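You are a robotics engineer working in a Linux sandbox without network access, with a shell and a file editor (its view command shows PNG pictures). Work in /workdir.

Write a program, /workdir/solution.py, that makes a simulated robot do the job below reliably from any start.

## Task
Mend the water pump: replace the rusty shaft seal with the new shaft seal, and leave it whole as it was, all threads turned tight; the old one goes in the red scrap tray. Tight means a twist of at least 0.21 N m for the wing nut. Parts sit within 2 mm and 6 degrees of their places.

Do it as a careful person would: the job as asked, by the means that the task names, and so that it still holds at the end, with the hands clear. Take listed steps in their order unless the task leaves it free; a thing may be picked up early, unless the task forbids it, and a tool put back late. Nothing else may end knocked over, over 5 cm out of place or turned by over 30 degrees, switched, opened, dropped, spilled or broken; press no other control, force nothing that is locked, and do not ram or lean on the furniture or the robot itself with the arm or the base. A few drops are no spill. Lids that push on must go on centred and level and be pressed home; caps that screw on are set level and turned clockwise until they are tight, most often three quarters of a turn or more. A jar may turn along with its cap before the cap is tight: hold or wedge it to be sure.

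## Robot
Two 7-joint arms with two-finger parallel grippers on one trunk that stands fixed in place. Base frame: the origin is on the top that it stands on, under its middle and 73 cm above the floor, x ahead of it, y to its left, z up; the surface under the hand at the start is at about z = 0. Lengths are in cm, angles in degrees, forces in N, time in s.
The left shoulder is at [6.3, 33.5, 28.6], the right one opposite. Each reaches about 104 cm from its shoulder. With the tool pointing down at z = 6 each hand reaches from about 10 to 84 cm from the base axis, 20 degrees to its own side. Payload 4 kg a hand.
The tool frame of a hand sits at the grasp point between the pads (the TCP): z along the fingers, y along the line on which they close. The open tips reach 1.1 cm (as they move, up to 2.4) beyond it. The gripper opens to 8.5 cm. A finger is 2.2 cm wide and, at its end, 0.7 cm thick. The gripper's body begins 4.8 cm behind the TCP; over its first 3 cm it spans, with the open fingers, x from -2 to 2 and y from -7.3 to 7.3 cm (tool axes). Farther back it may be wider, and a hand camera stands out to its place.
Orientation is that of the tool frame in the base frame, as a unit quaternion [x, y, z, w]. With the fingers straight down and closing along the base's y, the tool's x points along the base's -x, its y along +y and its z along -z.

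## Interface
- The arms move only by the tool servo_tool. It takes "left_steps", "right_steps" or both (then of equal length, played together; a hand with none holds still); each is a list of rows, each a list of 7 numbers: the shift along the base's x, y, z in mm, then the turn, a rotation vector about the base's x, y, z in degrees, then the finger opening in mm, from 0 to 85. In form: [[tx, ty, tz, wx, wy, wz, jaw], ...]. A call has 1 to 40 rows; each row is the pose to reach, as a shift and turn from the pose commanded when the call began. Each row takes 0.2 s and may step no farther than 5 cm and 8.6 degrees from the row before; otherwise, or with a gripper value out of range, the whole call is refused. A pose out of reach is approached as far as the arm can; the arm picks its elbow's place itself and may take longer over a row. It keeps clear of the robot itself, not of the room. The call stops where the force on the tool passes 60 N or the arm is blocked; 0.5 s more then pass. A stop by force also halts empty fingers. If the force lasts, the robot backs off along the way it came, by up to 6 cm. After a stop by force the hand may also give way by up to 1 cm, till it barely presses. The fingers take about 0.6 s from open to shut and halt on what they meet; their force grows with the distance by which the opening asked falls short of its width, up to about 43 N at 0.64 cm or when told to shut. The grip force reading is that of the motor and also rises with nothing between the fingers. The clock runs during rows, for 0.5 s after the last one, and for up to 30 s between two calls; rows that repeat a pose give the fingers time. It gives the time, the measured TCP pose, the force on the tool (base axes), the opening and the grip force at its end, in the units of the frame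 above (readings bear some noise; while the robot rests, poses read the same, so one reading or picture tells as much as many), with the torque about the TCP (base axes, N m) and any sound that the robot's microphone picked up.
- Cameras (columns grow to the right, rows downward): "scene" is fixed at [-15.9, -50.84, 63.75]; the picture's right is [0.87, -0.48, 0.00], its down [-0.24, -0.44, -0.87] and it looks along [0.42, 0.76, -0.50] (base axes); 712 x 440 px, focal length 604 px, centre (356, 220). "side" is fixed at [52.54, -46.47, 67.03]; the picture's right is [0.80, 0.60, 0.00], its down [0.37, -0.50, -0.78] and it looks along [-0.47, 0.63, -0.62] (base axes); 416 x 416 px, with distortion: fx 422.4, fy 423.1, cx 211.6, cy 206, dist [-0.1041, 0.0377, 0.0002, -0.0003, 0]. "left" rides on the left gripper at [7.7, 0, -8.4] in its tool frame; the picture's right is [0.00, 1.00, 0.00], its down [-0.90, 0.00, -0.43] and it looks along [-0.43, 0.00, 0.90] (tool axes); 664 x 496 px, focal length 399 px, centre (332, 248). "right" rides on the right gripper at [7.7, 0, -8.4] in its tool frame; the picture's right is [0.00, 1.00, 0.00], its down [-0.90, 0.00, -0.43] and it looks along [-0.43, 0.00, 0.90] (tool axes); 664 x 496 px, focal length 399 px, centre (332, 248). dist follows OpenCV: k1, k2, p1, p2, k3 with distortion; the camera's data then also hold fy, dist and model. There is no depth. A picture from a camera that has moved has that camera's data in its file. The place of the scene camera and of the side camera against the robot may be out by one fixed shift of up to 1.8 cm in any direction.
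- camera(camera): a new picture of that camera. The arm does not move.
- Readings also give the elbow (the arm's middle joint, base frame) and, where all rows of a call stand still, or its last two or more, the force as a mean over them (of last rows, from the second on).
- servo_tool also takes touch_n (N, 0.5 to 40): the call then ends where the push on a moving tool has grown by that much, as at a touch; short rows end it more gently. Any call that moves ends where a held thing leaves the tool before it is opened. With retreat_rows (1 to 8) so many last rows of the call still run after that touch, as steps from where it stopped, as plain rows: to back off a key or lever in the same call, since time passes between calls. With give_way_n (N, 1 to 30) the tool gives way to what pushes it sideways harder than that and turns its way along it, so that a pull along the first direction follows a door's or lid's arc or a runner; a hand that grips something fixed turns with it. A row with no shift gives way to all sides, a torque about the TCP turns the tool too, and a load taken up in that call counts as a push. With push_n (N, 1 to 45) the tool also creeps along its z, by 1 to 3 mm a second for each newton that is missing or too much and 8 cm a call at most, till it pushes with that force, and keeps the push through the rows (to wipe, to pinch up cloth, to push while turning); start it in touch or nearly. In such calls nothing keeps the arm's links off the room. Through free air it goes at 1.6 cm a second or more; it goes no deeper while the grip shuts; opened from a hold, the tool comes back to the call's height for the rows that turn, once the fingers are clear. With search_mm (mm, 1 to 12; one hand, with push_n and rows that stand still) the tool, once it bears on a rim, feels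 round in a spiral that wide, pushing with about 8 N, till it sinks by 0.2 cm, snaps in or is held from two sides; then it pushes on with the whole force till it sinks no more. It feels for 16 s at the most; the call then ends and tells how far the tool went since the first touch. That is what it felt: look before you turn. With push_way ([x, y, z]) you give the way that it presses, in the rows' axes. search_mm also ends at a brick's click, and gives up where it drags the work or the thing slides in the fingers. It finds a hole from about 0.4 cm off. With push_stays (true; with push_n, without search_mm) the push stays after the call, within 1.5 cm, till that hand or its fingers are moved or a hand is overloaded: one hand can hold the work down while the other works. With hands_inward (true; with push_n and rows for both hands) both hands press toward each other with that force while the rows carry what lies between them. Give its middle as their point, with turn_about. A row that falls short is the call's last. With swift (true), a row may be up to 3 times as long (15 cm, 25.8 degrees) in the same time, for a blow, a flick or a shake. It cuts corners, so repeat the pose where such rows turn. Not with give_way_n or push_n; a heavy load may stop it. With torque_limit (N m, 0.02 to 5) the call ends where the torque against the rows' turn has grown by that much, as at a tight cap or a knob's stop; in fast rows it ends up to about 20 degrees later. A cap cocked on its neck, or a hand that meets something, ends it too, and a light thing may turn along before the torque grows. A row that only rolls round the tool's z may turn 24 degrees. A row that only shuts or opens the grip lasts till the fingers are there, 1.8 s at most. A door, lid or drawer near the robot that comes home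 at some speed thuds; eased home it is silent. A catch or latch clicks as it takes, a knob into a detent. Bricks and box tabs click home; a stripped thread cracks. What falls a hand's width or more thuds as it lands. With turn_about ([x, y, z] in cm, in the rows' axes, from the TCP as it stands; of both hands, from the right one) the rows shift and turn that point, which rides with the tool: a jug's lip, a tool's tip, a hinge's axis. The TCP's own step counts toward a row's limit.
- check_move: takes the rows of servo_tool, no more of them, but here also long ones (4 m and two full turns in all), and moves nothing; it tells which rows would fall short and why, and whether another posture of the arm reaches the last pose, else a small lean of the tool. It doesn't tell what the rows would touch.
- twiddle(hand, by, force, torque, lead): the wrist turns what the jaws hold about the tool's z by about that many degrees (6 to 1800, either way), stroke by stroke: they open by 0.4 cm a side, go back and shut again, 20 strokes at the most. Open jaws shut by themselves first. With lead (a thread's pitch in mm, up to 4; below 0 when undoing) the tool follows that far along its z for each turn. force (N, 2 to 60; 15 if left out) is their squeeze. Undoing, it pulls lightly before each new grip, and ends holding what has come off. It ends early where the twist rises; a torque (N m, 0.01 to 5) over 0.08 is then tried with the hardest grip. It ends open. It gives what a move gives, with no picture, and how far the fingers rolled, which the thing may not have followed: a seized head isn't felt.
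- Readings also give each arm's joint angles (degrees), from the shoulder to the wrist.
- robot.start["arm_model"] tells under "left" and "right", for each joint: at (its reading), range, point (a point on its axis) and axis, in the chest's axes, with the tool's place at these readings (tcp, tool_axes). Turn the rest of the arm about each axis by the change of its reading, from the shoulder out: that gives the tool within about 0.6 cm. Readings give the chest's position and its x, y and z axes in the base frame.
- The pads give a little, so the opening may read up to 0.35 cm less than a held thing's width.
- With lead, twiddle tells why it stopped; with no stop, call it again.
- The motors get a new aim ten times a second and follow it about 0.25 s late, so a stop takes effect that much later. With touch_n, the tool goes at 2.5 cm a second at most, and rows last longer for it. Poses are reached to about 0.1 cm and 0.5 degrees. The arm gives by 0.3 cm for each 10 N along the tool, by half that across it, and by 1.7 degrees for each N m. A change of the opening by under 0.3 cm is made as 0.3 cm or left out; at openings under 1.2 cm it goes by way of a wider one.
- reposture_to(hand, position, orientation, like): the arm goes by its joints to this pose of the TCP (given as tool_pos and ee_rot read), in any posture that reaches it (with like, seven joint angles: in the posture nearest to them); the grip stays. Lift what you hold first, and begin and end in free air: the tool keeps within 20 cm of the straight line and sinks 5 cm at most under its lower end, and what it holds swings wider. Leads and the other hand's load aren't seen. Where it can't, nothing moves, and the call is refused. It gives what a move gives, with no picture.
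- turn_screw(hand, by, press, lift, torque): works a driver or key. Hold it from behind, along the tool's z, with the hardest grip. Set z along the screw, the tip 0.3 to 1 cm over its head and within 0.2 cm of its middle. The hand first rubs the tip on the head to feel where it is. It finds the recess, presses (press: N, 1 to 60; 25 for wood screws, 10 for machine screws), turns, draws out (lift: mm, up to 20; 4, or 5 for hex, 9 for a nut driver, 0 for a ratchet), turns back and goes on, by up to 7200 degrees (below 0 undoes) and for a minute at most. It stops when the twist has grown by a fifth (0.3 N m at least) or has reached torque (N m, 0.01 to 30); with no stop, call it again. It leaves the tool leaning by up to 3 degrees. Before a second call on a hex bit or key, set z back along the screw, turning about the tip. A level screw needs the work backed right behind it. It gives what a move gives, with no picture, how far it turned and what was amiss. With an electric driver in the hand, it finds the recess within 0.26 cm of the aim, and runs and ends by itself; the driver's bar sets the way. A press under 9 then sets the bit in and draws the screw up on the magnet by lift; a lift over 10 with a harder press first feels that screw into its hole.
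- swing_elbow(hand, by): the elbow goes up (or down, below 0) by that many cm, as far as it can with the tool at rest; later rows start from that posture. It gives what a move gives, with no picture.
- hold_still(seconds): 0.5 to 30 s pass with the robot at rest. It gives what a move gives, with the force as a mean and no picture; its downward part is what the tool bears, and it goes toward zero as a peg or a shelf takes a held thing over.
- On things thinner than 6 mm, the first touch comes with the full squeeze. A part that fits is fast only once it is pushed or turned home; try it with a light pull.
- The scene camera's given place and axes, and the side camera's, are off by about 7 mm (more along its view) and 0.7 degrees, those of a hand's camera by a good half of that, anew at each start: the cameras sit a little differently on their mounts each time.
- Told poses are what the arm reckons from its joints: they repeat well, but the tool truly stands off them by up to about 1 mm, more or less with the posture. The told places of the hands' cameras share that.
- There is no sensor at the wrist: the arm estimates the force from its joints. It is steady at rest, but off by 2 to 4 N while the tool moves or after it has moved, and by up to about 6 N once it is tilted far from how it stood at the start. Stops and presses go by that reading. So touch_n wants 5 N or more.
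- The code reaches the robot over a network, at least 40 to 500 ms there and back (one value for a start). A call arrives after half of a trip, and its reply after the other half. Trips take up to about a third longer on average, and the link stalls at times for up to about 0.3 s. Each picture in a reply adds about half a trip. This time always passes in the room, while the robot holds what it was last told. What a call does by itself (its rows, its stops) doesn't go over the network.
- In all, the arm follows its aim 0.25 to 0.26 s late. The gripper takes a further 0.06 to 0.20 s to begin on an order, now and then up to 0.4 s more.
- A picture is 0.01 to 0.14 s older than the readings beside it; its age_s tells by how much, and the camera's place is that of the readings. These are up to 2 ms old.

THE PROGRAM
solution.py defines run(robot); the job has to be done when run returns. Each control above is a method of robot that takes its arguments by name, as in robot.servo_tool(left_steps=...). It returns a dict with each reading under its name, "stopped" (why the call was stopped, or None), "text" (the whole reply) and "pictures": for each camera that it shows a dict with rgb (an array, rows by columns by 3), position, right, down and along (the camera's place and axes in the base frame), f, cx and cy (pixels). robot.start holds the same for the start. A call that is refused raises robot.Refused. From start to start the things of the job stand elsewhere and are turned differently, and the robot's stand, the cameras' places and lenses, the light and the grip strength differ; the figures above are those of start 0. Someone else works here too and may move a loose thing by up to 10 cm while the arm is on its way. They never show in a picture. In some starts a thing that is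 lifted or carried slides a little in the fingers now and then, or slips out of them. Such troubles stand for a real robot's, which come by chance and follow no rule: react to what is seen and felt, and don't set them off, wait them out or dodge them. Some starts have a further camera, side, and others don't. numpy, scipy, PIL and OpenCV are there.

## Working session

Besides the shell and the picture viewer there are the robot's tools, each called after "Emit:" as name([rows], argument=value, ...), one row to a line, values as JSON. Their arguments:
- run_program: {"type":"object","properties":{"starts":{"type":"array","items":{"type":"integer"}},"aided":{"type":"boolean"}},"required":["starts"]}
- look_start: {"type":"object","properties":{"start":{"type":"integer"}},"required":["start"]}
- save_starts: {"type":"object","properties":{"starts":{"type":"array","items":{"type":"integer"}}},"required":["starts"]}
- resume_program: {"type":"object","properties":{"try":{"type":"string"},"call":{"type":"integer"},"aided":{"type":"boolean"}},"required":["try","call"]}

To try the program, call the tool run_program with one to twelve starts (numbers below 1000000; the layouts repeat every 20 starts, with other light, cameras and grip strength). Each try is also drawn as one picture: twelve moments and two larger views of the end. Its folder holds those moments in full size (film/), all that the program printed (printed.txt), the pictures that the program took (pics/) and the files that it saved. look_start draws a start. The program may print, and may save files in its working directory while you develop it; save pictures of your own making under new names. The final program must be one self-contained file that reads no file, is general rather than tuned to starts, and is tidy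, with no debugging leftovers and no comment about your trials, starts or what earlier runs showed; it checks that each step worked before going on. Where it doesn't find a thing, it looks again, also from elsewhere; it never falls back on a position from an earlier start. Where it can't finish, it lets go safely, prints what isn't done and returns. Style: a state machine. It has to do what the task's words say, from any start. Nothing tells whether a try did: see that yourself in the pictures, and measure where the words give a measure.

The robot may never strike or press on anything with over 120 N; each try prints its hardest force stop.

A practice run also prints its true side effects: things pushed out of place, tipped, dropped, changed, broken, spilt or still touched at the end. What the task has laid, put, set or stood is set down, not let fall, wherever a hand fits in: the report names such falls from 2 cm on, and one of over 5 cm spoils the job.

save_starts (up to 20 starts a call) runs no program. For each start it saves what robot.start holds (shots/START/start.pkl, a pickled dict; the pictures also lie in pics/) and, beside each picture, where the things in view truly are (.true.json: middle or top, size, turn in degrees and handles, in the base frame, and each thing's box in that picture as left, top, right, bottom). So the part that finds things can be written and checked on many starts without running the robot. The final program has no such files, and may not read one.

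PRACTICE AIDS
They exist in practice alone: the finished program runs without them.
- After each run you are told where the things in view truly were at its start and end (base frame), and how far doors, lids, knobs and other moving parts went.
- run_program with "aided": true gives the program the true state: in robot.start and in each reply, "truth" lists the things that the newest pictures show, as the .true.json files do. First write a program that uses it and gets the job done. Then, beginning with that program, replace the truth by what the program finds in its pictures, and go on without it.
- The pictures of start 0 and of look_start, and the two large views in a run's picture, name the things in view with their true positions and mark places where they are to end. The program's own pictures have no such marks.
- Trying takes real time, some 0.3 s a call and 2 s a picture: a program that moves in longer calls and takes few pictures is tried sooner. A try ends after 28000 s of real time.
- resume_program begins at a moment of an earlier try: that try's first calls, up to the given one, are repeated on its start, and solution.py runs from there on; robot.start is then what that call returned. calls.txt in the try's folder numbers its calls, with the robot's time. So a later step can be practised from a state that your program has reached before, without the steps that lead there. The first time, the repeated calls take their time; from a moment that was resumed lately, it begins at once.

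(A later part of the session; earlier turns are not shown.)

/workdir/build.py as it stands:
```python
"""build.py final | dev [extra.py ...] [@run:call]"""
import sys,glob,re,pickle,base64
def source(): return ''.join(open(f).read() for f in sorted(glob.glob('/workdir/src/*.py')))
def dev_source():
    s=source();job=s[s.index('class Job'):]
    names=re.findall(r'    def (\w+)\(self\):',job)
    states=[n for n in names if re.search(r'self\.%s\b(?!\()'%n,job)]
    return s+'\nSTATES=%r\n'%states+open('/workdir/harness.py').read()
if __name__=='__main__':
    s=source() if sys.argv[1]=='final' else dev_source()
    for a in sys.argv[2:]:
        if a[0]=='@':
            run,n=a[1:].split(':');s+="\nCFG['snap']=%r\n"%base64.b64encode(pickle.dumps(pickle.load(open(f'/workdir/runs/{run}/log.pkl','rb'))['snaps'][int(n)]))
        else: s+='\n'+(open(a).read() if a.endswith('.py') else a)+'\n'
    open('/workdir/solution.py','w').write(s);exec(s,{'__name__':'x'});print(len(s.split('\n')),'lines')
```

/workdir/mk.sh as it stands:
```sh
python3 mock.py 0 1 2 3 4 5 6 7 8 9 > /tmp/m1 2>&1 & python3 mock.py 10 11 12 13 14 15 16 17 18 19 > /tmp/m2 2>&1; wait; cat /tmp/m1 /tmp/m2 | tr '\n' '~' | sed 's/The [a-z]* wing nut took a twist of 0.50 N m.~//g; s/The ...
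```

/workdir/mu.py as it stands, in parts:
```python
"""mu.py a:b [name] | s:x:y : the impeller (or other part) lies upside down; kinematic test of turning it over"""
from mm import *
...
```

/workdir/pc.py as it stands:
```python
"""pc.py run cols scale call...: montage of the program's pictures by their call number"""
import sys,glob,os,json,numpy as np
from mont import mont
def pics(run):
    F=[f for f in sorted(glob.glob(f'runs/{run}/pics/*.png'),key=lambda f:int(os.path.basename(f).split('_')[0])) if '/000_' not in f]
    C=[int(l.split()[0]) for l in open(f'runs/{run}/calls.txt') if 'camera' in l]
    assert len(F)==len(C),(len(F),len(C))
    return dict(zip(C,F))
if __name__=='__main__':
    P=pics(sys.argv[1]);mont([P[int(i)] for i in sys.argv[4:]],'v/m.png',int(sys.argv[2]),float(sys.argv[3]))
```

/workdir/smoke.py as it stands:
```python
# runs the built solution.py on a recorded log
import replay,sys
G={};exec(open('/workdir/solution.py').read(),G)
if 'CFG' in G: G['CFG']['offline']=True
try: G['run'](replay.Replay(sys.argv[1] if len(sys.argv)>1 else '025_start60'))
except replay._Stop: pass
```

```bash
cd /workdir && sleep 240; cat /tmp/u1 | sed 's/impeller //' | tail -n +8; python3 build.py dev x_drop.py 'SEED=6' 'PDROP=dict(nut=.15,cover=.3,impeller=1,seal=.2)'
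```

```text
14 ok 12.6:-22.0:-36 (pump-11-15) lb[55>-53 l72 @51,16] cpu18  1
15 ok 22.0:-35.5:-56 (pump-7-19) lb[55>-53 l72 @14,-4] cpu10  1
15 ok 26.2:-30.9:-15 (pump-3-14) lo[-10>62 l108 @21,-46] lb[55>-53 l72 @14,-4] cpu46  2
16 ok 32.9:-23.6:70 (pump+4-12) lo[35>-46 l99 @45,14] lb[60>-48 l72 @14,-5] cpu68  2
16 ok 18.5:-3.8:-196 (pump-11+8) lb[-45>63 l72 @42,19] cpu21  1
17 ok 13.4:-4.4:85 (pump-16+8) lb[-45>63 l72 @36,-27] cpu20  1
17 ok 42.0:-10.7:37 (pump+13+1) lb[55>-53 l72 @9,-16] cpu22  1
18 ok 14.0:-6.0:-79 (pump-15+11) lb[65>-43 l72 @40,-0] cpu15  1
1988 lines
```

Emit:
run_program(starts=[19,39,0,4,6,7,8,10,13,14,16,18], aided=true)

```text
start 19: the program ran to its end; ended at 1158 s after 395 calls; force stops 0; side effects: none; picture: runs/033_start19/film.png
truly, at the start (base frame, cm): new shaft seal middle [6.0, -16.3, 0.8], turned 164.0 degrees; pump cover middle [17.8, -12.0, 13.4], turned -90.0 degrees; wing nut middle [19.0, -6.4, 15.0], turned -90.0 degrees; wing nut middle [19.0, -17.6, 15.0], turned -90.0 degrees; red scrap tray top [24.1, 17.9, 0.4], turned -52.0 degrees; leaflet middle [46.1, -5.8, 13.3], turned -96.0 degrees
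truly, at the end (base frame, cm): new shaft seal middle [19.0, -12.0, 11.5], turned -154.0 degrees; pump cover middle [17.8, -12.0, 13.4], turned -90.0 degrees; wing nut middle [19.0, -6.4, 15.7], turned -69.0 degrees; wing nut middle [19.0, -17.6, 15.7], turned -78.0 degrees; rusty shaft seal middle [23.9, 17.7, 1.2], turned -169.0 degrees; red scrap tray top [24.0, 17.9, 0.4], turned -52.0 degrees; leaflet middle [46.1, -5.8, 13.3], turned -96.0 degrees; red scrap tray middle [24.0, 17.9, 1.5], turned -52.0 degrees
 pic66 inspect second wing nut (19.02 -6.44 14.69 y20.3 l0.0) s0.78 err [ 0.02 -0.04 -0.06] ty21 tl0
[choose] #393 t1148 cpu343 left second wing nut pump (19.37 -6.29 22.62 y-160.0 l165.0) w4.52
[choose] #393 t1148 cpu343 left second wing nut pump (19.37 -6.29 22.62 y-160.0 l165.0) w4.52
[withdraw] #393 t1148 cpu343 left second wing nut pump (19.37 -6.29 22.62 y-160.0 l165.0) w4.52
[report] #395 t1158 cpu343 left second wing nut pump (19.37 -6.29 30.00 y-160.0 l165.0) w4.52
The pump is mended.

start 39: the program ran to its end; ended at 1358 s after 468 calls; force stops 0; side effects: none; picture: runs/033_start39/film.png
truly, at the start (base frame, cm): new shaft seal middle [6.0, -16.3, 0.8], turned 164.0 degrees; pump cover middle [17.8, -12.0, 13.4], turned -90.0 degrees; wing nut middle [19.0, -6.4, 15.0], turned -90.0 degrees; wing nut middle [19.0, -17.6, 15.0], turned -90.0 degrees; red scrap tray top [24.0, 17.9, 0.4], turned -52.0 degrees; leaflet middle [46.1, -5.7, 13.3], turned -96.0 degrees
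truly, at the end (base frame, cm): new shaft seal middle [19.0, -12.0, 11.5], turned -144.0 degrees; brass impeller middle [19.0, -12.0, 13.2], turned 150.0 degrees; pump cover middle [17.8, -12.0, 13.4], turned -90.0 degrees; wing nut middle [19.0, -6.4, 15.7], turned 102.0 degrees; wing nut middle [19.0, -17.6, 15.7], turned -80.0 degrees; rusty shaft seal middle [24.0, 17.8, 1.2], turned -71.0 degrees; red scrap tray top [24.0, 17.9, 0.4], turned -52.0 degrees; leaflet middle [46.5, -5.7, 13.3], turned -96.0 degrees; red scrap tray middle [24.0, 17.9, 1.5], turned -52.0 degrees
]
   pic84 inspect second wing nut (18.99 -6.46 14.69 y-167.3 l0.0) s0.69 err [-0.02 -0.06 -0.06] ty-168 tl0
[choose] #466 t1349 cpu710 left second wing nut pump (19.12 -6.42 22.45 y12.9 l179.8) w4.51
[choose] #466 t1349 cpu710 left second wing nut pump (19.12 -6.42 22.45 y12.9 l179.8) w4.51
[withdraw] #466 t1349 cpu710 left second wing nut pump (19.12 -6.42 22.45 y12.9 l179.8) w4.51
[report] #468 t1358 cpu710 left second wing nut pump (19.12 -6.42 30.00 y12.9 l179.8) w4.51
The pump is mended.

start 0: the program ran to its end; ended at 1404 s after 490 calls; force stops 0; side effects: none; picture: runs/033_start0/film.png
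truly, at the start (base frame, cm): new shaft seal middle [28.1, 5.7, 0.8], turned -69.0 degrees; brass impeller middle [24.0, -7.0, 13.2], turned -90.0 degrees; pump cover middle [22.8, -7.0, 13.4], turned -90.0 degrees; wing nut middle [24.0, -1.4, 15.0], turned -90.0 degrees; wing nut middle [24.0, -12.6, 15.0], turned -90.0 degrees; red scrap tray top [23.8, 16.3, 0.4], turned 98.0 degrees; leaflet middle [42.8, 6.3, 13.3], turned -91.0 degrees; red scrap tray middle [23.8, 16.3, 1.5], turned 98.0 degrees
truly, at the end (base frame, cm): new shaft seal middle [24.0, -7.0, 11.5], turned -91.0 degrees; brass impeller middle [24.0, -7.0, 13.2], turned -90.0 degrees; pump cover middle [22.8, -7.0, 13.4], turned -90.0 degrees; wing nut middle [24.0, -1.4, 15.7], turned 114.0 degrees; wing nut middle [24.0, -12.6, 15.7], turned -72.0 degrees; rusty shaft seal middle [23.8, 16.2, 1.2], turned -71.0 degrees; red scrap tray top [23.8, 16.3, 0.4], turned 98.0 degrees; leaflet middle [42.8, 6.3, 13.3], turned -91.0 degrees; red scrap tray middle [23.8, 16.3, 1.5], turned 98.0 degrees
.7]
   pic82 inspect second wing nut (24.02 -1.42 14.68 y24.4 l0.0) s0.66 err [ 0.02 -0.02 -0.07] ty-156 tl0
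[choose] #488 t1395 cpu813 left second wing nut pump (24.10 -1.38 22.31 y24.0 l179.9) w4.52
[choose] #488 t1395 cpu813 left second wing nut pump (24.10 -1.38 22.31 y24.0 l179.9) w4.52
[withdraw] #488 t1395 cpu813 left second wing nut pump (24.10 -1.38 22.31 y24.0 l179.9) w4.52
[report] #490 t1404 cpu813 left second wing nut pump (24.10 -1.38 30.00 y24.0 l179.9) w4.52
The pump is mended.

start 4: the program ran to its end; ended at 1346 s after 453 calls; force stops 0; side effects: pu impeller on the floor; picture: runs/033_start4/film.png
truly, at the start (base frame, cm): new shaft seal middle [30.5, 4.0, 0.8], turned 51.0 degrees; brass impeller middle [24.0, -7.0, 13.2], turned -90.0 degrees; pump cover middle [22.8, -7.0, 13.4], turned -90.0 degrees; wing nut middle [24.0, -1.4, 15.0], turned -90.0 degrees; wing nut middle [24.0, -12.6, 15.0], turned -90.0 degrees; red scrap tray top [15.0, 10.2, 0.4], turned -150.0 degrees; leaflet middle [49.4, -10.0, 13.3], turned -83.0 degrees
truly, at the end (base frame, cm): new shaft seal middle [30.5, 4.0, 0.8], turned 51.0 degrees; pump cover middle [35.4, -25.9, 3.0], turned -93.0 degrees; wing nut middle [35.1, 17.0, 1.0], turned -150.0 degrees; wing nut middle [14.8, -23.4, 1.0], turned -170.0 degrees; red scrap tray top [15.0, 10.2, 0.4], turned -150.0 degrees; red scrap tray middle [15.0, 10.2, 1.5], turned -150.0 degrees
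165.0) w8.53
[let_go] #450 t1334 cpu404 left impeller bench (-7.85 14.04 18.41 y15.0 l165.0) w8.53
[withdraw] #451 t1338 cpu404 left impeller bench (-7.85 14.04 18.41 y15.0 l165.0) w8.53
[report] #453 t1346 cpu404 left impeller bench (-7.85 14.04 30.00 y15.0 l165.0) w8.53
Not done: the new seal is not on the pump; the impeller is not on the pump; the cover is not on the pump; the first wing nut is not on the pump; the second wing nut is not on the pump; the rusty seal is not in the scrap tray.

start 6: the program ran to its end; ended at 1116 s after 418 calls; force stops 0; side effects: none; picture: runs/033_start6/film.png
truly, at the start (base frame, cm): new shaft seal middle [14.9, -25.6, 0.8], turned 119.0 degrees; pump cover middle [17.8, -17.0, 13.4], turned -90.0 degrees; wing nut middle [19.0, -11.4, 15.0], turned -90.0 degrees; wing nut middle [19.0, -22.6, 15.0], turned -90.0 degrees; red scrap tray top [16.7, 3.0, 0.4], turned 17.0 degrees; leaflet middle [42.1, -19.8, 13.3], turned -72.0 degrees
truly, at the end (base frame, cm): new shaft seal middle [19.0, -17.0, 11.5], turned 125.0 degrees; brass impeller middle [19.0, -17.0, 13.2], turned 150.0 degrees; pump cover middle [17.8, -17.0, 13.4], turned -90.0 degrees; wing nut middle [19.0, -11.4, 15.7], turned 101.0 degrees; wing nut middle [19.0, -22.6, 15.7], turned -82.0 degrees; rusty shaft seal middle [16.7, 3.1, 1.2], turned -90.0 degrees; red scrap tray top [16.7, 2.9, 0.4], turned 17.0 degrees; leaflet middle [42.1, -19.8, 13.3], turned -72.0 degrees; red scrap tray middle [16.7, 2.9, 1.5], turned 17.0 degrees
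  pic67 inspect second wing nut (19.05 -11.43 14.66 y11.9 l0.0) s0.72 err [ 0.05 -0.03 -0.09] ty-169 tl0
[choose] #416 t1108 cpu325 left second wing nut pump (19.03 -11.40 22.41 y10.6 l179.8) w4.52
[choose] #416 t1108 cpu325 left second wing nut pump (19.03 -11.40 22.41 y10.6 l179.8) w4.52
[withdraw] #416 t1108 cpu325 left second wing nut pump (19.03 -11.40 22.41 y10.6 l179.8) w4.52
[report] #418 t1116 cpu325 left second wing nut pump (19.03 -11.40 30.00 y10.6 l179.8) w4.52
The pump is mended.

start 7: the program ran to its end; ended at 877 s after 331 calls; force stops 0; side effects: none; picture: runs/033_start7/film.png
truly, at the start (base frame, cm): new shaft seal middle [4.0, -16.1, 0.8], turned 170.0 degrees; pump cover middle [17.8, -17.0, 13.4], turned -90.0 degrees; wing nut middle [19.0, -11.4, 15.0], turned -90.0 degrees; wing nut middle [19.0, -22.6, 15.0], turned -90.0 degrees; red scrap tray top [14.3, 13.0, 0.4], turned -112.0 degrees; leaflet middle [45.6, -19.4, 13.3], turned -78.0 degrees
truly, at the end (base frame, cm): new shaft seal middle [19.0, -17.0, 11.5], turned -165.0 degrees; brass impeller middle [19.0, -17.0, 13.2], turned -90.0 degrees; pump cover middle [17.8, -17.0, 13.4], turned -90.0 degrees; wing nut middle [19.0, -11.4, 15.7], turned -74.0 degrees; wing nut middle [19.0, -22.6, 15.7], turned 101.0 degrees; rusty shaft seal middle [13.4, 10.6, 1.2], turned -90.0 degrees; red scrap tray top [14.3, 13.0, 0.4], turned -112.0 degrees; leaflet middle [45.6, -19.4, 13.3], turned -78.0 degrees; red scrap tray middle [14.3, 13.0, 1.5], turned -112.0 degrees
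2.2]
   pic48 inspect second wing nut (19.05 -11.41 14.65 y15.6 l0.0) s0.75 err [ 0.05 -0.01 -0.1 ] ty16 tl0
[choose] #329 t869 cpu283 left second wing nut pump (19.06 -11.43 22.33 y16.1 l179.9) w4.52
[choose] #329 t869 cpu283 left second wing nut pump (19.06 -11.43 22.33 y16.1 l179.9) w4.52
[withdraw] #329 t869 cpu283 left second wing nut pump (19.06 -11.43 22.33 y16.1 l179.9) w4.52
[report] #331 t877 cpu283 left second wing nut pump (19.06 -11.43 30.00 y16.1 l179.9) w4.52
The pump is mended.

start 8: the program ran to its end; ended at 822 s after 303 calls; force stops 0; side effects: none; picture: runs/033_start8/film.png
truly, at the start (base frame, cm): new shaft seal middle [27.0, 6.3, 0.8], turned -72.0 degrees; brass impeller middle [24.0, -7.0, 13.2], turned -90.0 degrees; pump cover middle [22.8, -7.0, 13.4], turned -90.0 degrees; wing nut middle [24.0, -1.4, 15.0], turned -90.0 degrees; wing nut middle [24.0, -12.6, 15.0], turned -90.0 degrees; red scrap tray top [12.5, 16.3, 0.4], turned 63.0 degrees; leaflet middle [44.9, 5.1, 13.3], turned -84.0 degrees
truly, at the end (base frame, cm): new shaft seal middle [24.0, -7.0, 11.5], turned -86.0 degrees; brass impeller middle [24.0, -7.0, 13.2], turned 90.0 degrees; pump cover middle [22.8, -7.0, 13.4], turned -90.0 degrees; wing nut middle [24.0, -1.4, 15.7], turned 112.0 degrees; wing nut middle [24.0, -12.6, 15.7], turned 109.0 degrees; rusty shaft seal middle [11.5, 14.0, 1.2], turned -90.0 degrees; red scrap tray top [12.5, 16.4, 0.4], turned 63.0 degrees; leaflet middle [44.9, 5.1, 13.3], turned -84.0 degrees; red scrap tray middle [12.5, 16.4, 1.5], turned 63.0 degrees
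   pic46 inspect second wing nut (23.96 -1.39 14.72 y21.1 l0.0) s0.76 err [-0.03  0.01 -0.03] ty-158 tl0
[choose] #301 t814 cpu195 left second wing nut pump (23.94 -1.42 22.36 y-157.9 l179.8) w4.52
[choose] #301 t814 cpu195 left second wing nut pump (23.94 -1.42 22.36 y-157.9 l179.8) w4.52
[withdraw] #301 t814 cpu195 left second wing nut pump (23.94 -1.42 22.36 y-157.9 l179.8) w4.52
[report] #303 t822 cpu195 left second wing nut pump (23.94 -1.42 30.00 y-157.9 l179.8) w4.52
The pump is mended.

start 10: the program ran to its end; ended at 913 s after 363 calls; force stops 0; side effects: none; picture: runs/033_start10/film.png
truly, at the start (base frame, cm): new shaft seal middle [33.6, 7.5, 0.8], turned 98.0 degrees; brass impeller middle [29.0, -7.0, 13.2], turned -90.0 degrees; pump cover middle [27.8, -7.0, 13.4], turned -90.0 degrees; wing nut middle [29.0, -1.4, 15.0], turned -90.0 degrees; wing nut middle [29.0, -12.6, 15.0], turned -90.0 degrees; red scrap tray top [14.0, 12.6, 0.4], turned 93.0 degrees; leaflet middle [51.9, 7.0, 13.3], turned -85.0 degrees
truly, at the end (base frame, cm): brass impeller middle [29.0, -7.0, 13.2], turned -90.0 degrees; pump cover middle [27.8, -7.0, 13.4], turned -90.0 degrees; wing nut middle [29.0, -1.4, 15.7], turned 122.0 degrees; wing nut middle [29.0, -12.6, 15.7], turned 116.0 degrees; rusty shaft seal middle [14.1, 9.9, 1.2], turned -89.0 degrees; red scrap tray top [14.0, 12.6, 0.4], turned 93.0 degrees; leaflet middle [51.9, 7.0, 13.3], turned -85.0 degrees; red scrap tray middle [14.0, 12.6, 1.5], turned 93.0 degrees
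   pic61 inspect second wing nut (29.00 -1.41 14.67 y31.0 l0.0) s0.73 err [ 0.   -0.01 -0.08] ty-148 tl0
[choose] #361 t905 cpu276 left second wing nut pump (29.05 -1.37 22.31 y-148.0 l179.6) w4.51
[choose] #361 t905 cpu276 left second wing nut pump (29.05 -1.37 22.31 y-148.0 l179.6) w4.51
[withdraw] #361 t905 cpu277 left second wing nut pump (29.05 -1.37 22.31 y-148.0 l179.6) w4.51
[report] #363 t913 cpu277 left second wing nut pump (29.05 -1.37 30.00 y-148.0 l179.6) w4.51
The pump is mended.

start 13: the program ran to its end; ended at 1354 s after 444 calls; force stops 0; side effects: none; picture: runs/033_start13/film.png
truly, at the start (base frame, cm): new shaft seal middle [25.2, -25.6, 0.8], turned 52.0 degrees; pump cover middle [22.8, -12.0, 13.4], turned -90.0 degrees; wing nut middle [24.0, -6.4, 15.0], turned -90.0 degrees; wing nut middle [24.0, -17.6, 15.0], turned -90.0 degrees; red scrap tray top [20.8, 6.7, 0.4], turned 83.0 degrees; leaflet middle [50.7, -20.5, 13.3], turned -76.0 degrees
truly, at the end (base frame, cm): new shaft seal middle [24.0, -12.0, 11.5], turned 59.0 degrees; brass impeller middle [24.0, -12.0, 13.2], turned -150.0 degrees; pump cover middle [22.8, -12.0, 13.4], turned -90.0 degrees; wing nut middle [24.0, -6.4, 15.7], turned -70.0 degrees; wing nut middle [24.0, -17.6, 15.7], turned 107.0 degrees; rusty shaft seal middle [20.8, 6.6, 1.2], turned -89.0 degrees; red scrap tray top [20.8, 6.7, 0.4], turned 83.0 degrees; red scrap tray middle [20.8, 6.7, 1.5], turned 83.0 degrees; leaflet middle [50.7, -20.5, 13.3], turned -76.0 degrees
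 1.9]
   pic77 inspect second wing nut (23.92 -6.35 14.66 y19.1 l0.0) s0.74 err [-0.07  0.05 -0.09] ty20 tl0
[choose] #442 t1345 cpu545 left second wing nut pump (23.99 -6.31 22.40 y20.2 l179.7) w4.52
[choose] #442 t1345 cpu545 left second wing nut pump (23.99 -6.31 22.40 y20.2 l179.7) w4.52
[withdraw] #442 t1345 cpu545 left second wing nut pump (23.99 -6.31 22.40 y20.2 l179.7) w4.52
[report] #444 t1354 cpu545 left second wing nut pump (23.99 -6.31 30.00 y20.2 l179.7) w4.52
The pump is mended.

start 14: the program ran to its end; ended at 1456 s after 474 calls; force stops 0; side effects: none; picture: runs/033_start14/film.png
truly, at the start (base frame, cm): new shaft seal middle [31.7, 8.0, 0.8], turned -150.0 degrees; pump cover middle [22.8, -7.0, 13.4], turned -90.0 degrees; wing nut middle [24.0, -1.4, 15.0], turned -90.0 degrees; wing nut middle [24.0, -12.6, 15.0], turned -90.0 degrees; red scrap tray top [35.2, 21.8, 0.4], turned -52.0 degrees; leaflet middle [46.2, -14.7, 13.3], turned -92.0 degrees; red scrap tray middle [35.2, 21.8, 1.5], turned -52.0 degrees
truly, at the end (base frame, cm): new shaft seal middle [24.0, -7.0, 11.5], turned -121.0 degrees; brass impeller middle [24.0, -7.0, 13.2], turned -150.0 degrees; pump cover middle [22.8, -7.0, 13.4], turned -90.0 degrees; wing nut middle [24.0, -1.4, 15.7], turned -66.0 degrees; wing nut middle [24.0, -12.6, 15.7], turned 106.0 degrees; rusty shaft seal middle [35.3, 21.9, 1.2], turned -51.0 degrees; red scrap tray top [35.2, 21.8, 0.4], turned -52.0 degrees; leaflet middle [46.3, -14.7, 13.3], turned -92.0 degrees; red scrap tray middle [35.2, 21.8, 1.5], turned -52.0 degrees
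 5.7]
   pic85 inspect second wing nut (24.01 -1.28 14.74 y23.9 l0.0) s0.70 err [ 0.01  0.12 -0.01] ty24 tl0
[choose] #472 t1447 cpu556 left second wing nut pump (23.98 -1.34 22.87 y24.6 l175.1) w4.51
[choose] #472 t1447 cpu556 left second wing nut pump (23.98 -1.34 22.87 y24.6 l175.1) w4.51
[withdraw] #472 t1447 cpu556 left second wing nut pump (23.98 -1.34 22.87 y24.6 l175.1) w4.51
[report] #474 t1456 cpu556 left second wing nut pump (23.98 -1.34 30.00 y24.6 l175.1) w4.51
The pump is mended.

start 16: the program ran to its end; ended at 876 s after 301 calls; force stops 0; side effects: none; picture: runs/033_start16/film.png
truly, at the start (base frame, cm): new shaft seal middle [37.9, -6.4, 0.8], turned -130.0 degrees; brass impeller middle [29.0, -12.0, 13.2], turned -90.0 degrees; pump cover middle [27.8, -12.0, 13.4], turned -90.0 degrees; wing nut middle [29.0, -6.4, 15.0], turned -90.0 degrees; wing nut middle [29.0, -17.6, 15.0], turned -90.0 degrees; red scrap tray top [30.3, 10.4, 0.4], turned -68.0 degrees; leaflet middle [56.9, -18.5, 13.3], turned -96.0 degrees; red scrap tray middle [30.3, 10.4, 1.5], turned -68.0 degrees
truly, at the end (base frame, cm): new shaft seal middle [29.0, -12.0, 11.5], turned -84.0 degrees; brass impeller middle [29.0, -12.0, 13.2], turned -91.0 degrees; pump cover middle [27.8, -12.0, 13.4], turned -90.0 degrees; wing nut middle [29.0, -6.4, 15.7], turned -62.0 degrees; wing nut middle [29.0, -17.6, 15.7], turned 110.0 degrees; rusty shaft seal middle [30.3, 10.3, 1.2], turned -60.0 degrees; red scrap tray top [30.3, 10.4, 0.4], turned -68.0 degrees; red scrap tray middle [30.3, 10.4, 1.5], turned -68.0 degrees; leaflet middle [56.9, -18.5, 13.3], turned -96.0 degrees
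]
   pic46 inspect second wing nut (29.02 -6.37 14.69 y28.1 l0.0) s0.76 err [ 0.02  0.03 -0.06] ty28 tl0
[choose] #299 t867 cpu207 left second wing nut pump (28.94 -6.36 22.32 y-152.3 l179.8) w4.52
[choose] #299 t867 cpu207 left second wing nut pump (28.94 -6.36 22.32 y-152.3 l179.8) w4.52
[withdraw] #299 t867 cpu207 left second wing nut pump (28.94 -6.36 22.32 y-152.3 l179.8) w4.52
[report] #301 t876 cpu207 left second wing nut pump (28.94 -6.36 30.00 y-152.3 l179.8) w4.52
The pump is mended.

start 18: the program ran to its end; ended at 1193 s after 450 calls; force stops 0; side effects: none; picture: runs/033_start18/film.png
truly, at the start (base frame, cm): new shaft seal middle [18.2, -6.4, 0.8], turned -144.0 degrees; pump cover middle [27.8, -17.0, 13.4], turned -90.0 degrees; wing nut middle [29.0, -11.4, 15.0], turned -90.0 degrees; wing nut middle [29.0, -22.6, 15.0], turned -90.0 degrees; red scrap tray top [27.0, 7.8, 0.4], turned -57.0 degrees; leaflet middle [59.0, -9.0, 13.3], turned -94.0 degrees
truly, at the end (base frame, cm): new shaft seal middle [29.0, -17.0, 11.5], turned 12.0 degrees; brass impeller middle [29.0, -17.0, 13.2], turned -30.0 degrees; pump cover middle [27.8, -17.0, 13.4], turned -90.0 degrees; wing nut middle [29.0, -11.4, 15.7], turned -66.0 degrees; wing nut middle [29.0, -22.6, 15.7], turned -70.0 degrees; rusty shaft seal middle [26.9, 7.8, 1.2], turned -71.0 degrees; red scrap tray top [27.0, 7.8, 0.4], turned -57.0 degrees; red scrap tray middle [27.0, 7.8, 1.5], turned -57.0 degrees; leaflet middle [59.0, -9.0, 13.3], turned -94.0 degrees

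   pic82 inspect second wing nut (28.93 -11.39 14.79 y23.2 l0.0) s0.66 err [-0.06  0.01  0.04] ty24 tl0
[choose] #448 t1184 cpu430 left second wing nut pump (28.91 -11.43 22.37 y22.3 l179.8) w4.51
[choose] #448 t1184 cpu430 left second wing nut pump (28.91 -11.43 22.37 y22.3 l179.8) w4.51
[withdraw] #448 t1184 cpu430 left second wing nut pump (28.91 -11.43 22.37 y22.3 l179.8) w4.51
[report] #450 t1192 cpu430 left second wing nut pump (28.91 -11.43 30.00 y22.3 l179.8) w4.51
The pump is mended.
```

```bash
cd /workdir && python3 build.py final; python3 drops.py '033_*' | cut -c1-520
```

```text
1869 lines
033_start0 
  DROP impeller (28,-31,11) S#159 @(28,-31,-0.0 l0 s0.70)  => next
  DROP impeller (28,-27,20) S#229 @(28,-26,-0.0 l0 s0.72) aT#246(l pump t0 w2.2) cw2.03 hT(l0/0) M  => next
  DROP cover (12,-14,19) S#274 @(9,-11,5.7 l139 s0.82) aT#290(l open t35 w2.8) hU(l139/161) cw1.56 hT(l78/109) D(t64) S#305 @(21,45,5.6 l140 s0.83) aT#319(l bench t50 w2.1) hF(l154/152) cw1.60 hT(l45/42) D(t60) S#337 @(45,-26,0.0 l0 s0.81) aT#355(l pump t0 w3.4) !take: the left arm was stopped Rw2.03 S#363 @(45,-26,0.0 l0 s0.81) aT#381(l pump t0 w3.4) cw3.40 hT(l0/0) M  => next
033_start4 
  DROP first nut (24,-22,15) S#71 @(15,-23,0.0 l0 s0.72)  => next
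  DROP cover (28,-24,24) S#150 @(37,-26,-0.0 l0 s0.82)  => next
  DROP impeller (22,-8,20) S#174 !scan: there is no free way Rw8.53 !scan: there is no free way Rw8.53 S#304 !scan: there is no free way Rw8.53 !scan: there is no free way Rw8.53 !scan: there is no free way Rw8.53 Giving up: could not find the impeller anywhere.
033_start6 
  DROP first nut (26,-32,15) S#71 @(26,-32,-0.0 l0 s0.73)  => next
  DROP second nut (22,-8,22) S#139 @(4,-12,0.7 l89 s0.75) aT#159(l bench t15 w3.2) hF(l116/114) cw1.40 cw1.40 hT(l63/61) D(t38) S#176 @(32,8,0.0 l0 s0.75)  => next
  DROP impeller (5,-15,10) S#222 @(4,-15,-0.0 l0 s0.71)  => next
  DROP impeller (17,-17,21) S#313 @(5,-17,-0.0 l0 s0.71) aT#336(l pump t0 w2.2) cw2.16 hT(l0/0) M  => next
033_start7 
  DROP cover (38,8,29) S#144 @(37,7,-0.0 l0 s0.83)  => next
  DROP impeller (26,-33,11) S#170 @(26,-33,-0.0 l0 s0.72)  => next
  DROP impeller (26,-33,6) S#238 @(26,-33,-0.0 l0 s0.73) aT#256(l pump t0 w2.2) cw2.04 hT(l0/0) M  => next
033_start8 
  DROP impeller (31,-20,20) S#159 @(31,-20,-0.0 l0 s0.71)  => next
  DROP impeller (31,-20,6) S#219 @(31,-20,0.0 l0 s0.72) aT#232(l pump t0 w2.3) cw2.04 hT(l0/0) M  => next
033_start10 
  DROP impeller (29,-7,20) S#166 @(29,-7,12.1 l0 s0.73) aT#179(l bench t0 w2.2) hF(l1/0) cw2.20 hT(l0/1) D(t1) S#192 @(39,-24,-0.0 l0 s0.72)  => next
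  DROP new seal (30,-5,19) S#236 @(41,-7,-0.0 l0 s0.73 ERR0.1 tl180) aT#257(l pump t0 w2.6) cw2.55 hT(l0/180) M  => next
  DROP impeller (39,-23,18) S#286 @(38,-23,-0.0 l0 s0.71) aT#298(l pump t0 w2.2) cw2.05 hT(l0/0) M  => next
033_start13 
  DROP cover (24,-12,25) S#142 @(24,-12,10.4 l0 s0.80) aT#154(l bench t0 w3.4) hF(l0/0) cw3.11 hT(l0/0) D(t0) S#168 @(47,14,0.0 l0 s0.83)  => next
  DROP impeller (35,13,12) S#202 @(35,14,-0.0 l0 s0.71)  => next
  DROP impeller (35,7,19) S#260 @(35,8,1.2 l24 s0.65) aT#274(l bench t10 w2.2) hF(l24/25) cw2.12 hT(l0/1) cw2.12 hT(l0/1) D(t14) S#289 @(29,-28,-0.0 l0 s0.72) aT#303(l pump t0 w2.2) cw2.16 hT(l0/0) M  => next
  DROP first nut (16,-17,17) S#348 @(13,-9,1.9 l179 s0.73) aT#364(l open t35 w3.2) S#372 @(15,-8,0.0 l0 s0.73) aT#391(l bench t20 w3.2) cw3.20 hT(l3/1) D(t20) aT#411(l pump t0 w3.2) cw3.17 hT(l0/0) M  => next
033_start14 
  DROP second nut (23,6,20) S#131 @(29,1,0.8 l90 s0.73) aT#148(l bench t30 w3.2) !miss second S#154 @(28,3,0.7 l91 s0.78) aT#177(l bench t30 w3.0) hF(l86/89) cw2.05 hT(l27/31) D(t29) S#191 @(24,8,0.0 l0 s0.76)  => next
  DROP cover (24,-7,25) S#216 @(24,-7,10.4 l0 s0.82) aT#228(l bench t0 w3.4) hF(l0/0) cw3.39 hT(l0/0) D(t0) S#242 @(5,-16,-0.0 l0 s0.84)  => next
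  DROP impeller (43,5,32) S#268 @(23,14,0.0 l0 s0.67)  => next
  DROP impeller (25,9,23) S#334 @(25,6,-0.0 l0 s0.73) aT#346(l pump t0 w2.2) cw2.05 hT(l0/0) M  => next
033_start16 
  DROP impeller (45,13,8) S#160 @(45,13,-0.0 l0 s0.71)  => next
  DROP impeller (45,13,6) S#222 @(45,13,-0.0 l0 s0.72) aT#235(l pump t0 w2.2) cw2.05 hT(l0/0) M  => next
033_start18 
  DROP second nut (29,-11,21) S#123 @(29,-11,14.7 l1 s0.71) aT#135(l bench t0 w3.2) hF(l1/0) cw3.17 hT(l0/1) D(t1) S#148 @(38,-2,0.0 l0 s0.71)  => next
  DROP impeller (29,-17,20) S#189 @(29,-17,12.1 l0 s0.70) aT#202(l bench t0 w2.2) hF(l1/1) cw2.21 hT(l0/0) D(t1) S#218 @(14,2,0.0 l0 s0.72)  => next
  DROP new seal (29,-17,19) S#260 @(29,-17,13.5 l15 s0.83) aT#273(l bench t10 w2.6) hF(l161/20) cw2.56 cw2.56 hT(l126/55) D(t45) S#289 @(43,-11,0.0 l0 s0.88) aT#301(l pump t0 w2.5) cw2.40 hT(l0/0) M  => next
  DROP impeller (24,-12,21) S#330 @(22,-2,1.9 l179 s0.91) aT#346(l bench t45 w5.8) hF(l180/179) cw5.76 hT(l72/72) D(t64) S#362 @(44,-7,-0.0 l0 s0.72) aT#376(l pump t0 w2.2) cw2.16 hT(l0/0) M  => next
033_start19 
  DROP impeller (19,-12,20) S#158 @(19,-12,12.2 l0 s0.71) aT#171(l bench t0 w2.2) hF(l1/1) cw2.20 hT(l0/1) D(t1) S#184 @(29,3,-0.0 l0 s0.71)  => next
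  DROP impeller (19,-12,23) S#250 @(19,-12,12.1 l1 s0.72) aT#263(l bench t0 w2.3) hF(l1/0) cw2.16 hT(l0/1) D(t1) S#277 @(29,3,-0.0 l0 s0.71) aT#291(l pump t0 w2.2) cw2.04 hT(l0/0) M  => next
  DROP second nut (19,0,22) S#362 @(19,-2,-0.0 l0 s0.72) aT#379(l pump t15 w3.2) cw3.20 hT(l1/0) M 
033_start39 
  DROP impeller (19,-12,20) S#165 @(19,-12,12.2 l0 s0.67) aT#179(l bench t0 w2.2) hF(l0/0) cw2.18 hT(l0/0) D(t0) S#193 @(29,3,-0.0 l0 s0.71)  => next
  DROP impeller (21,-11,22) S#257 @(35,-7,2.1 l153 s0.88) aT#277(l open t0 w5.8) hF(l153/153) cw5.76 hT(l108/108) D(t45) S#289 @(28,5,1.9 l179 s0.87) aaaT#318(l bench t50 w5.8) hF(l179/180) cw5.76 hT(l72/71) D(t58) S#334 @(29,0,0.0 l0 s0.69) aT#349(l pump t0 w2.2) cw2.18 hT(l0/0) M  => next
```

```bash
cd /workdir && grep -c DROP runs/033_*/printed.txt | awk -F: '{s+=$2} END {print s" drops"}'; diff solution.py old/final_032.py; (timeout 300 sh mk.sh > /tmp/mk_new 2>&1); grep -c OK /tmp/mk_new; grep -v OK /tmp/mk_new | cut -c1-190; grep -v '\])\] OK' /tmp/mk_new | cut -c1-200; timeout 270 python3 smoke.py 026_start62 2>&1 | tail -5; cp solution.py old/final_034.py; cp -r src old/src_034; grep -nE 'open\(|pickle|truth|DROP|CFG' solution.py
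```

```text
37 drops
299c299
<     "impeller": Kind(IMPELLER, "brass", middle=0.6, blob=2.9, period=60, step=22.5, sway=72,
---
>     "impeller": Kind(IMPELLER, "brass", middle=0.6, blob=2.9, period=60, step=22.5, sway=63,
1075c1075
<     def free_spots(self, thing, arm, least_room=1.5):
---
>     def free_spots(self, thing, arm):
1080,1081c1080
<         bodies = self.bodies(thing) + [(BACKGROUND, Pose())]
<         room = distance_to(bodies, np.c_[spots, np.full(len(spots), 0.3)], 20) - thing.kind.radius
---
>         room = distance_to(self.bodies(thing), np.c_[spots, np.full(len(spots), 0.3)], 20) - thing.kind.radius
1086c1085
<         merit[(edge < 0.5) | (room < least_room) | (spots[:, 0] < 0)] = -np.inf
---
>         merit[(edge < 0.5) | (room < 1.5)] = -np.inf
1088c1087
<         while len(chosen) < 20 and np.isfinite(merit.max()):
---
>         while len(chosen) < 10 and np.isfinite(merit.max()):
1271,1273d1269
<     def can_land(self, arm, thing, grasp, pose, margin):
<         return np.isfinite(self.crowding(arm, pose, grasp, thing, HOVER + 3, margin))
< 
1279c1275
<                 if self.can_land(arm, thing, grasp, pose, margin):
---
>                 if np.isfinite(self.crowding(arm, pose, grasp, thing, HOVER + 3, margin)):
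1509,1510d1504
<         elif self.target == TO_BENCH:
<             spots = scene.free_spots(thing, self.main_arm)
1512c1506,1507
<             spots = [spot for spot in scene.free_spots(thing, self.main_arm, 5) if apart(spot, thing.middle) > 8]
---
>             spots = [spot for spot in scene.free_spots(thing, self.main_arm)
>                      if self.target != TO_OPEN or apart(spot, thing.middle) > 8]
1658c1653
<         free = room > 0.5 and self.planner.can_land(arm, thing, self.grasp, self.goal, 0.2)
---
>         free = room > 0.5 and np.isfinite(self.planner.crowding(arm, self.goal, self.grasp, thing))
20
The first wing nut took a twist of 0.39 N m.
The second wing nut took a twist of 0.39 N m.
The pump is mended.
```

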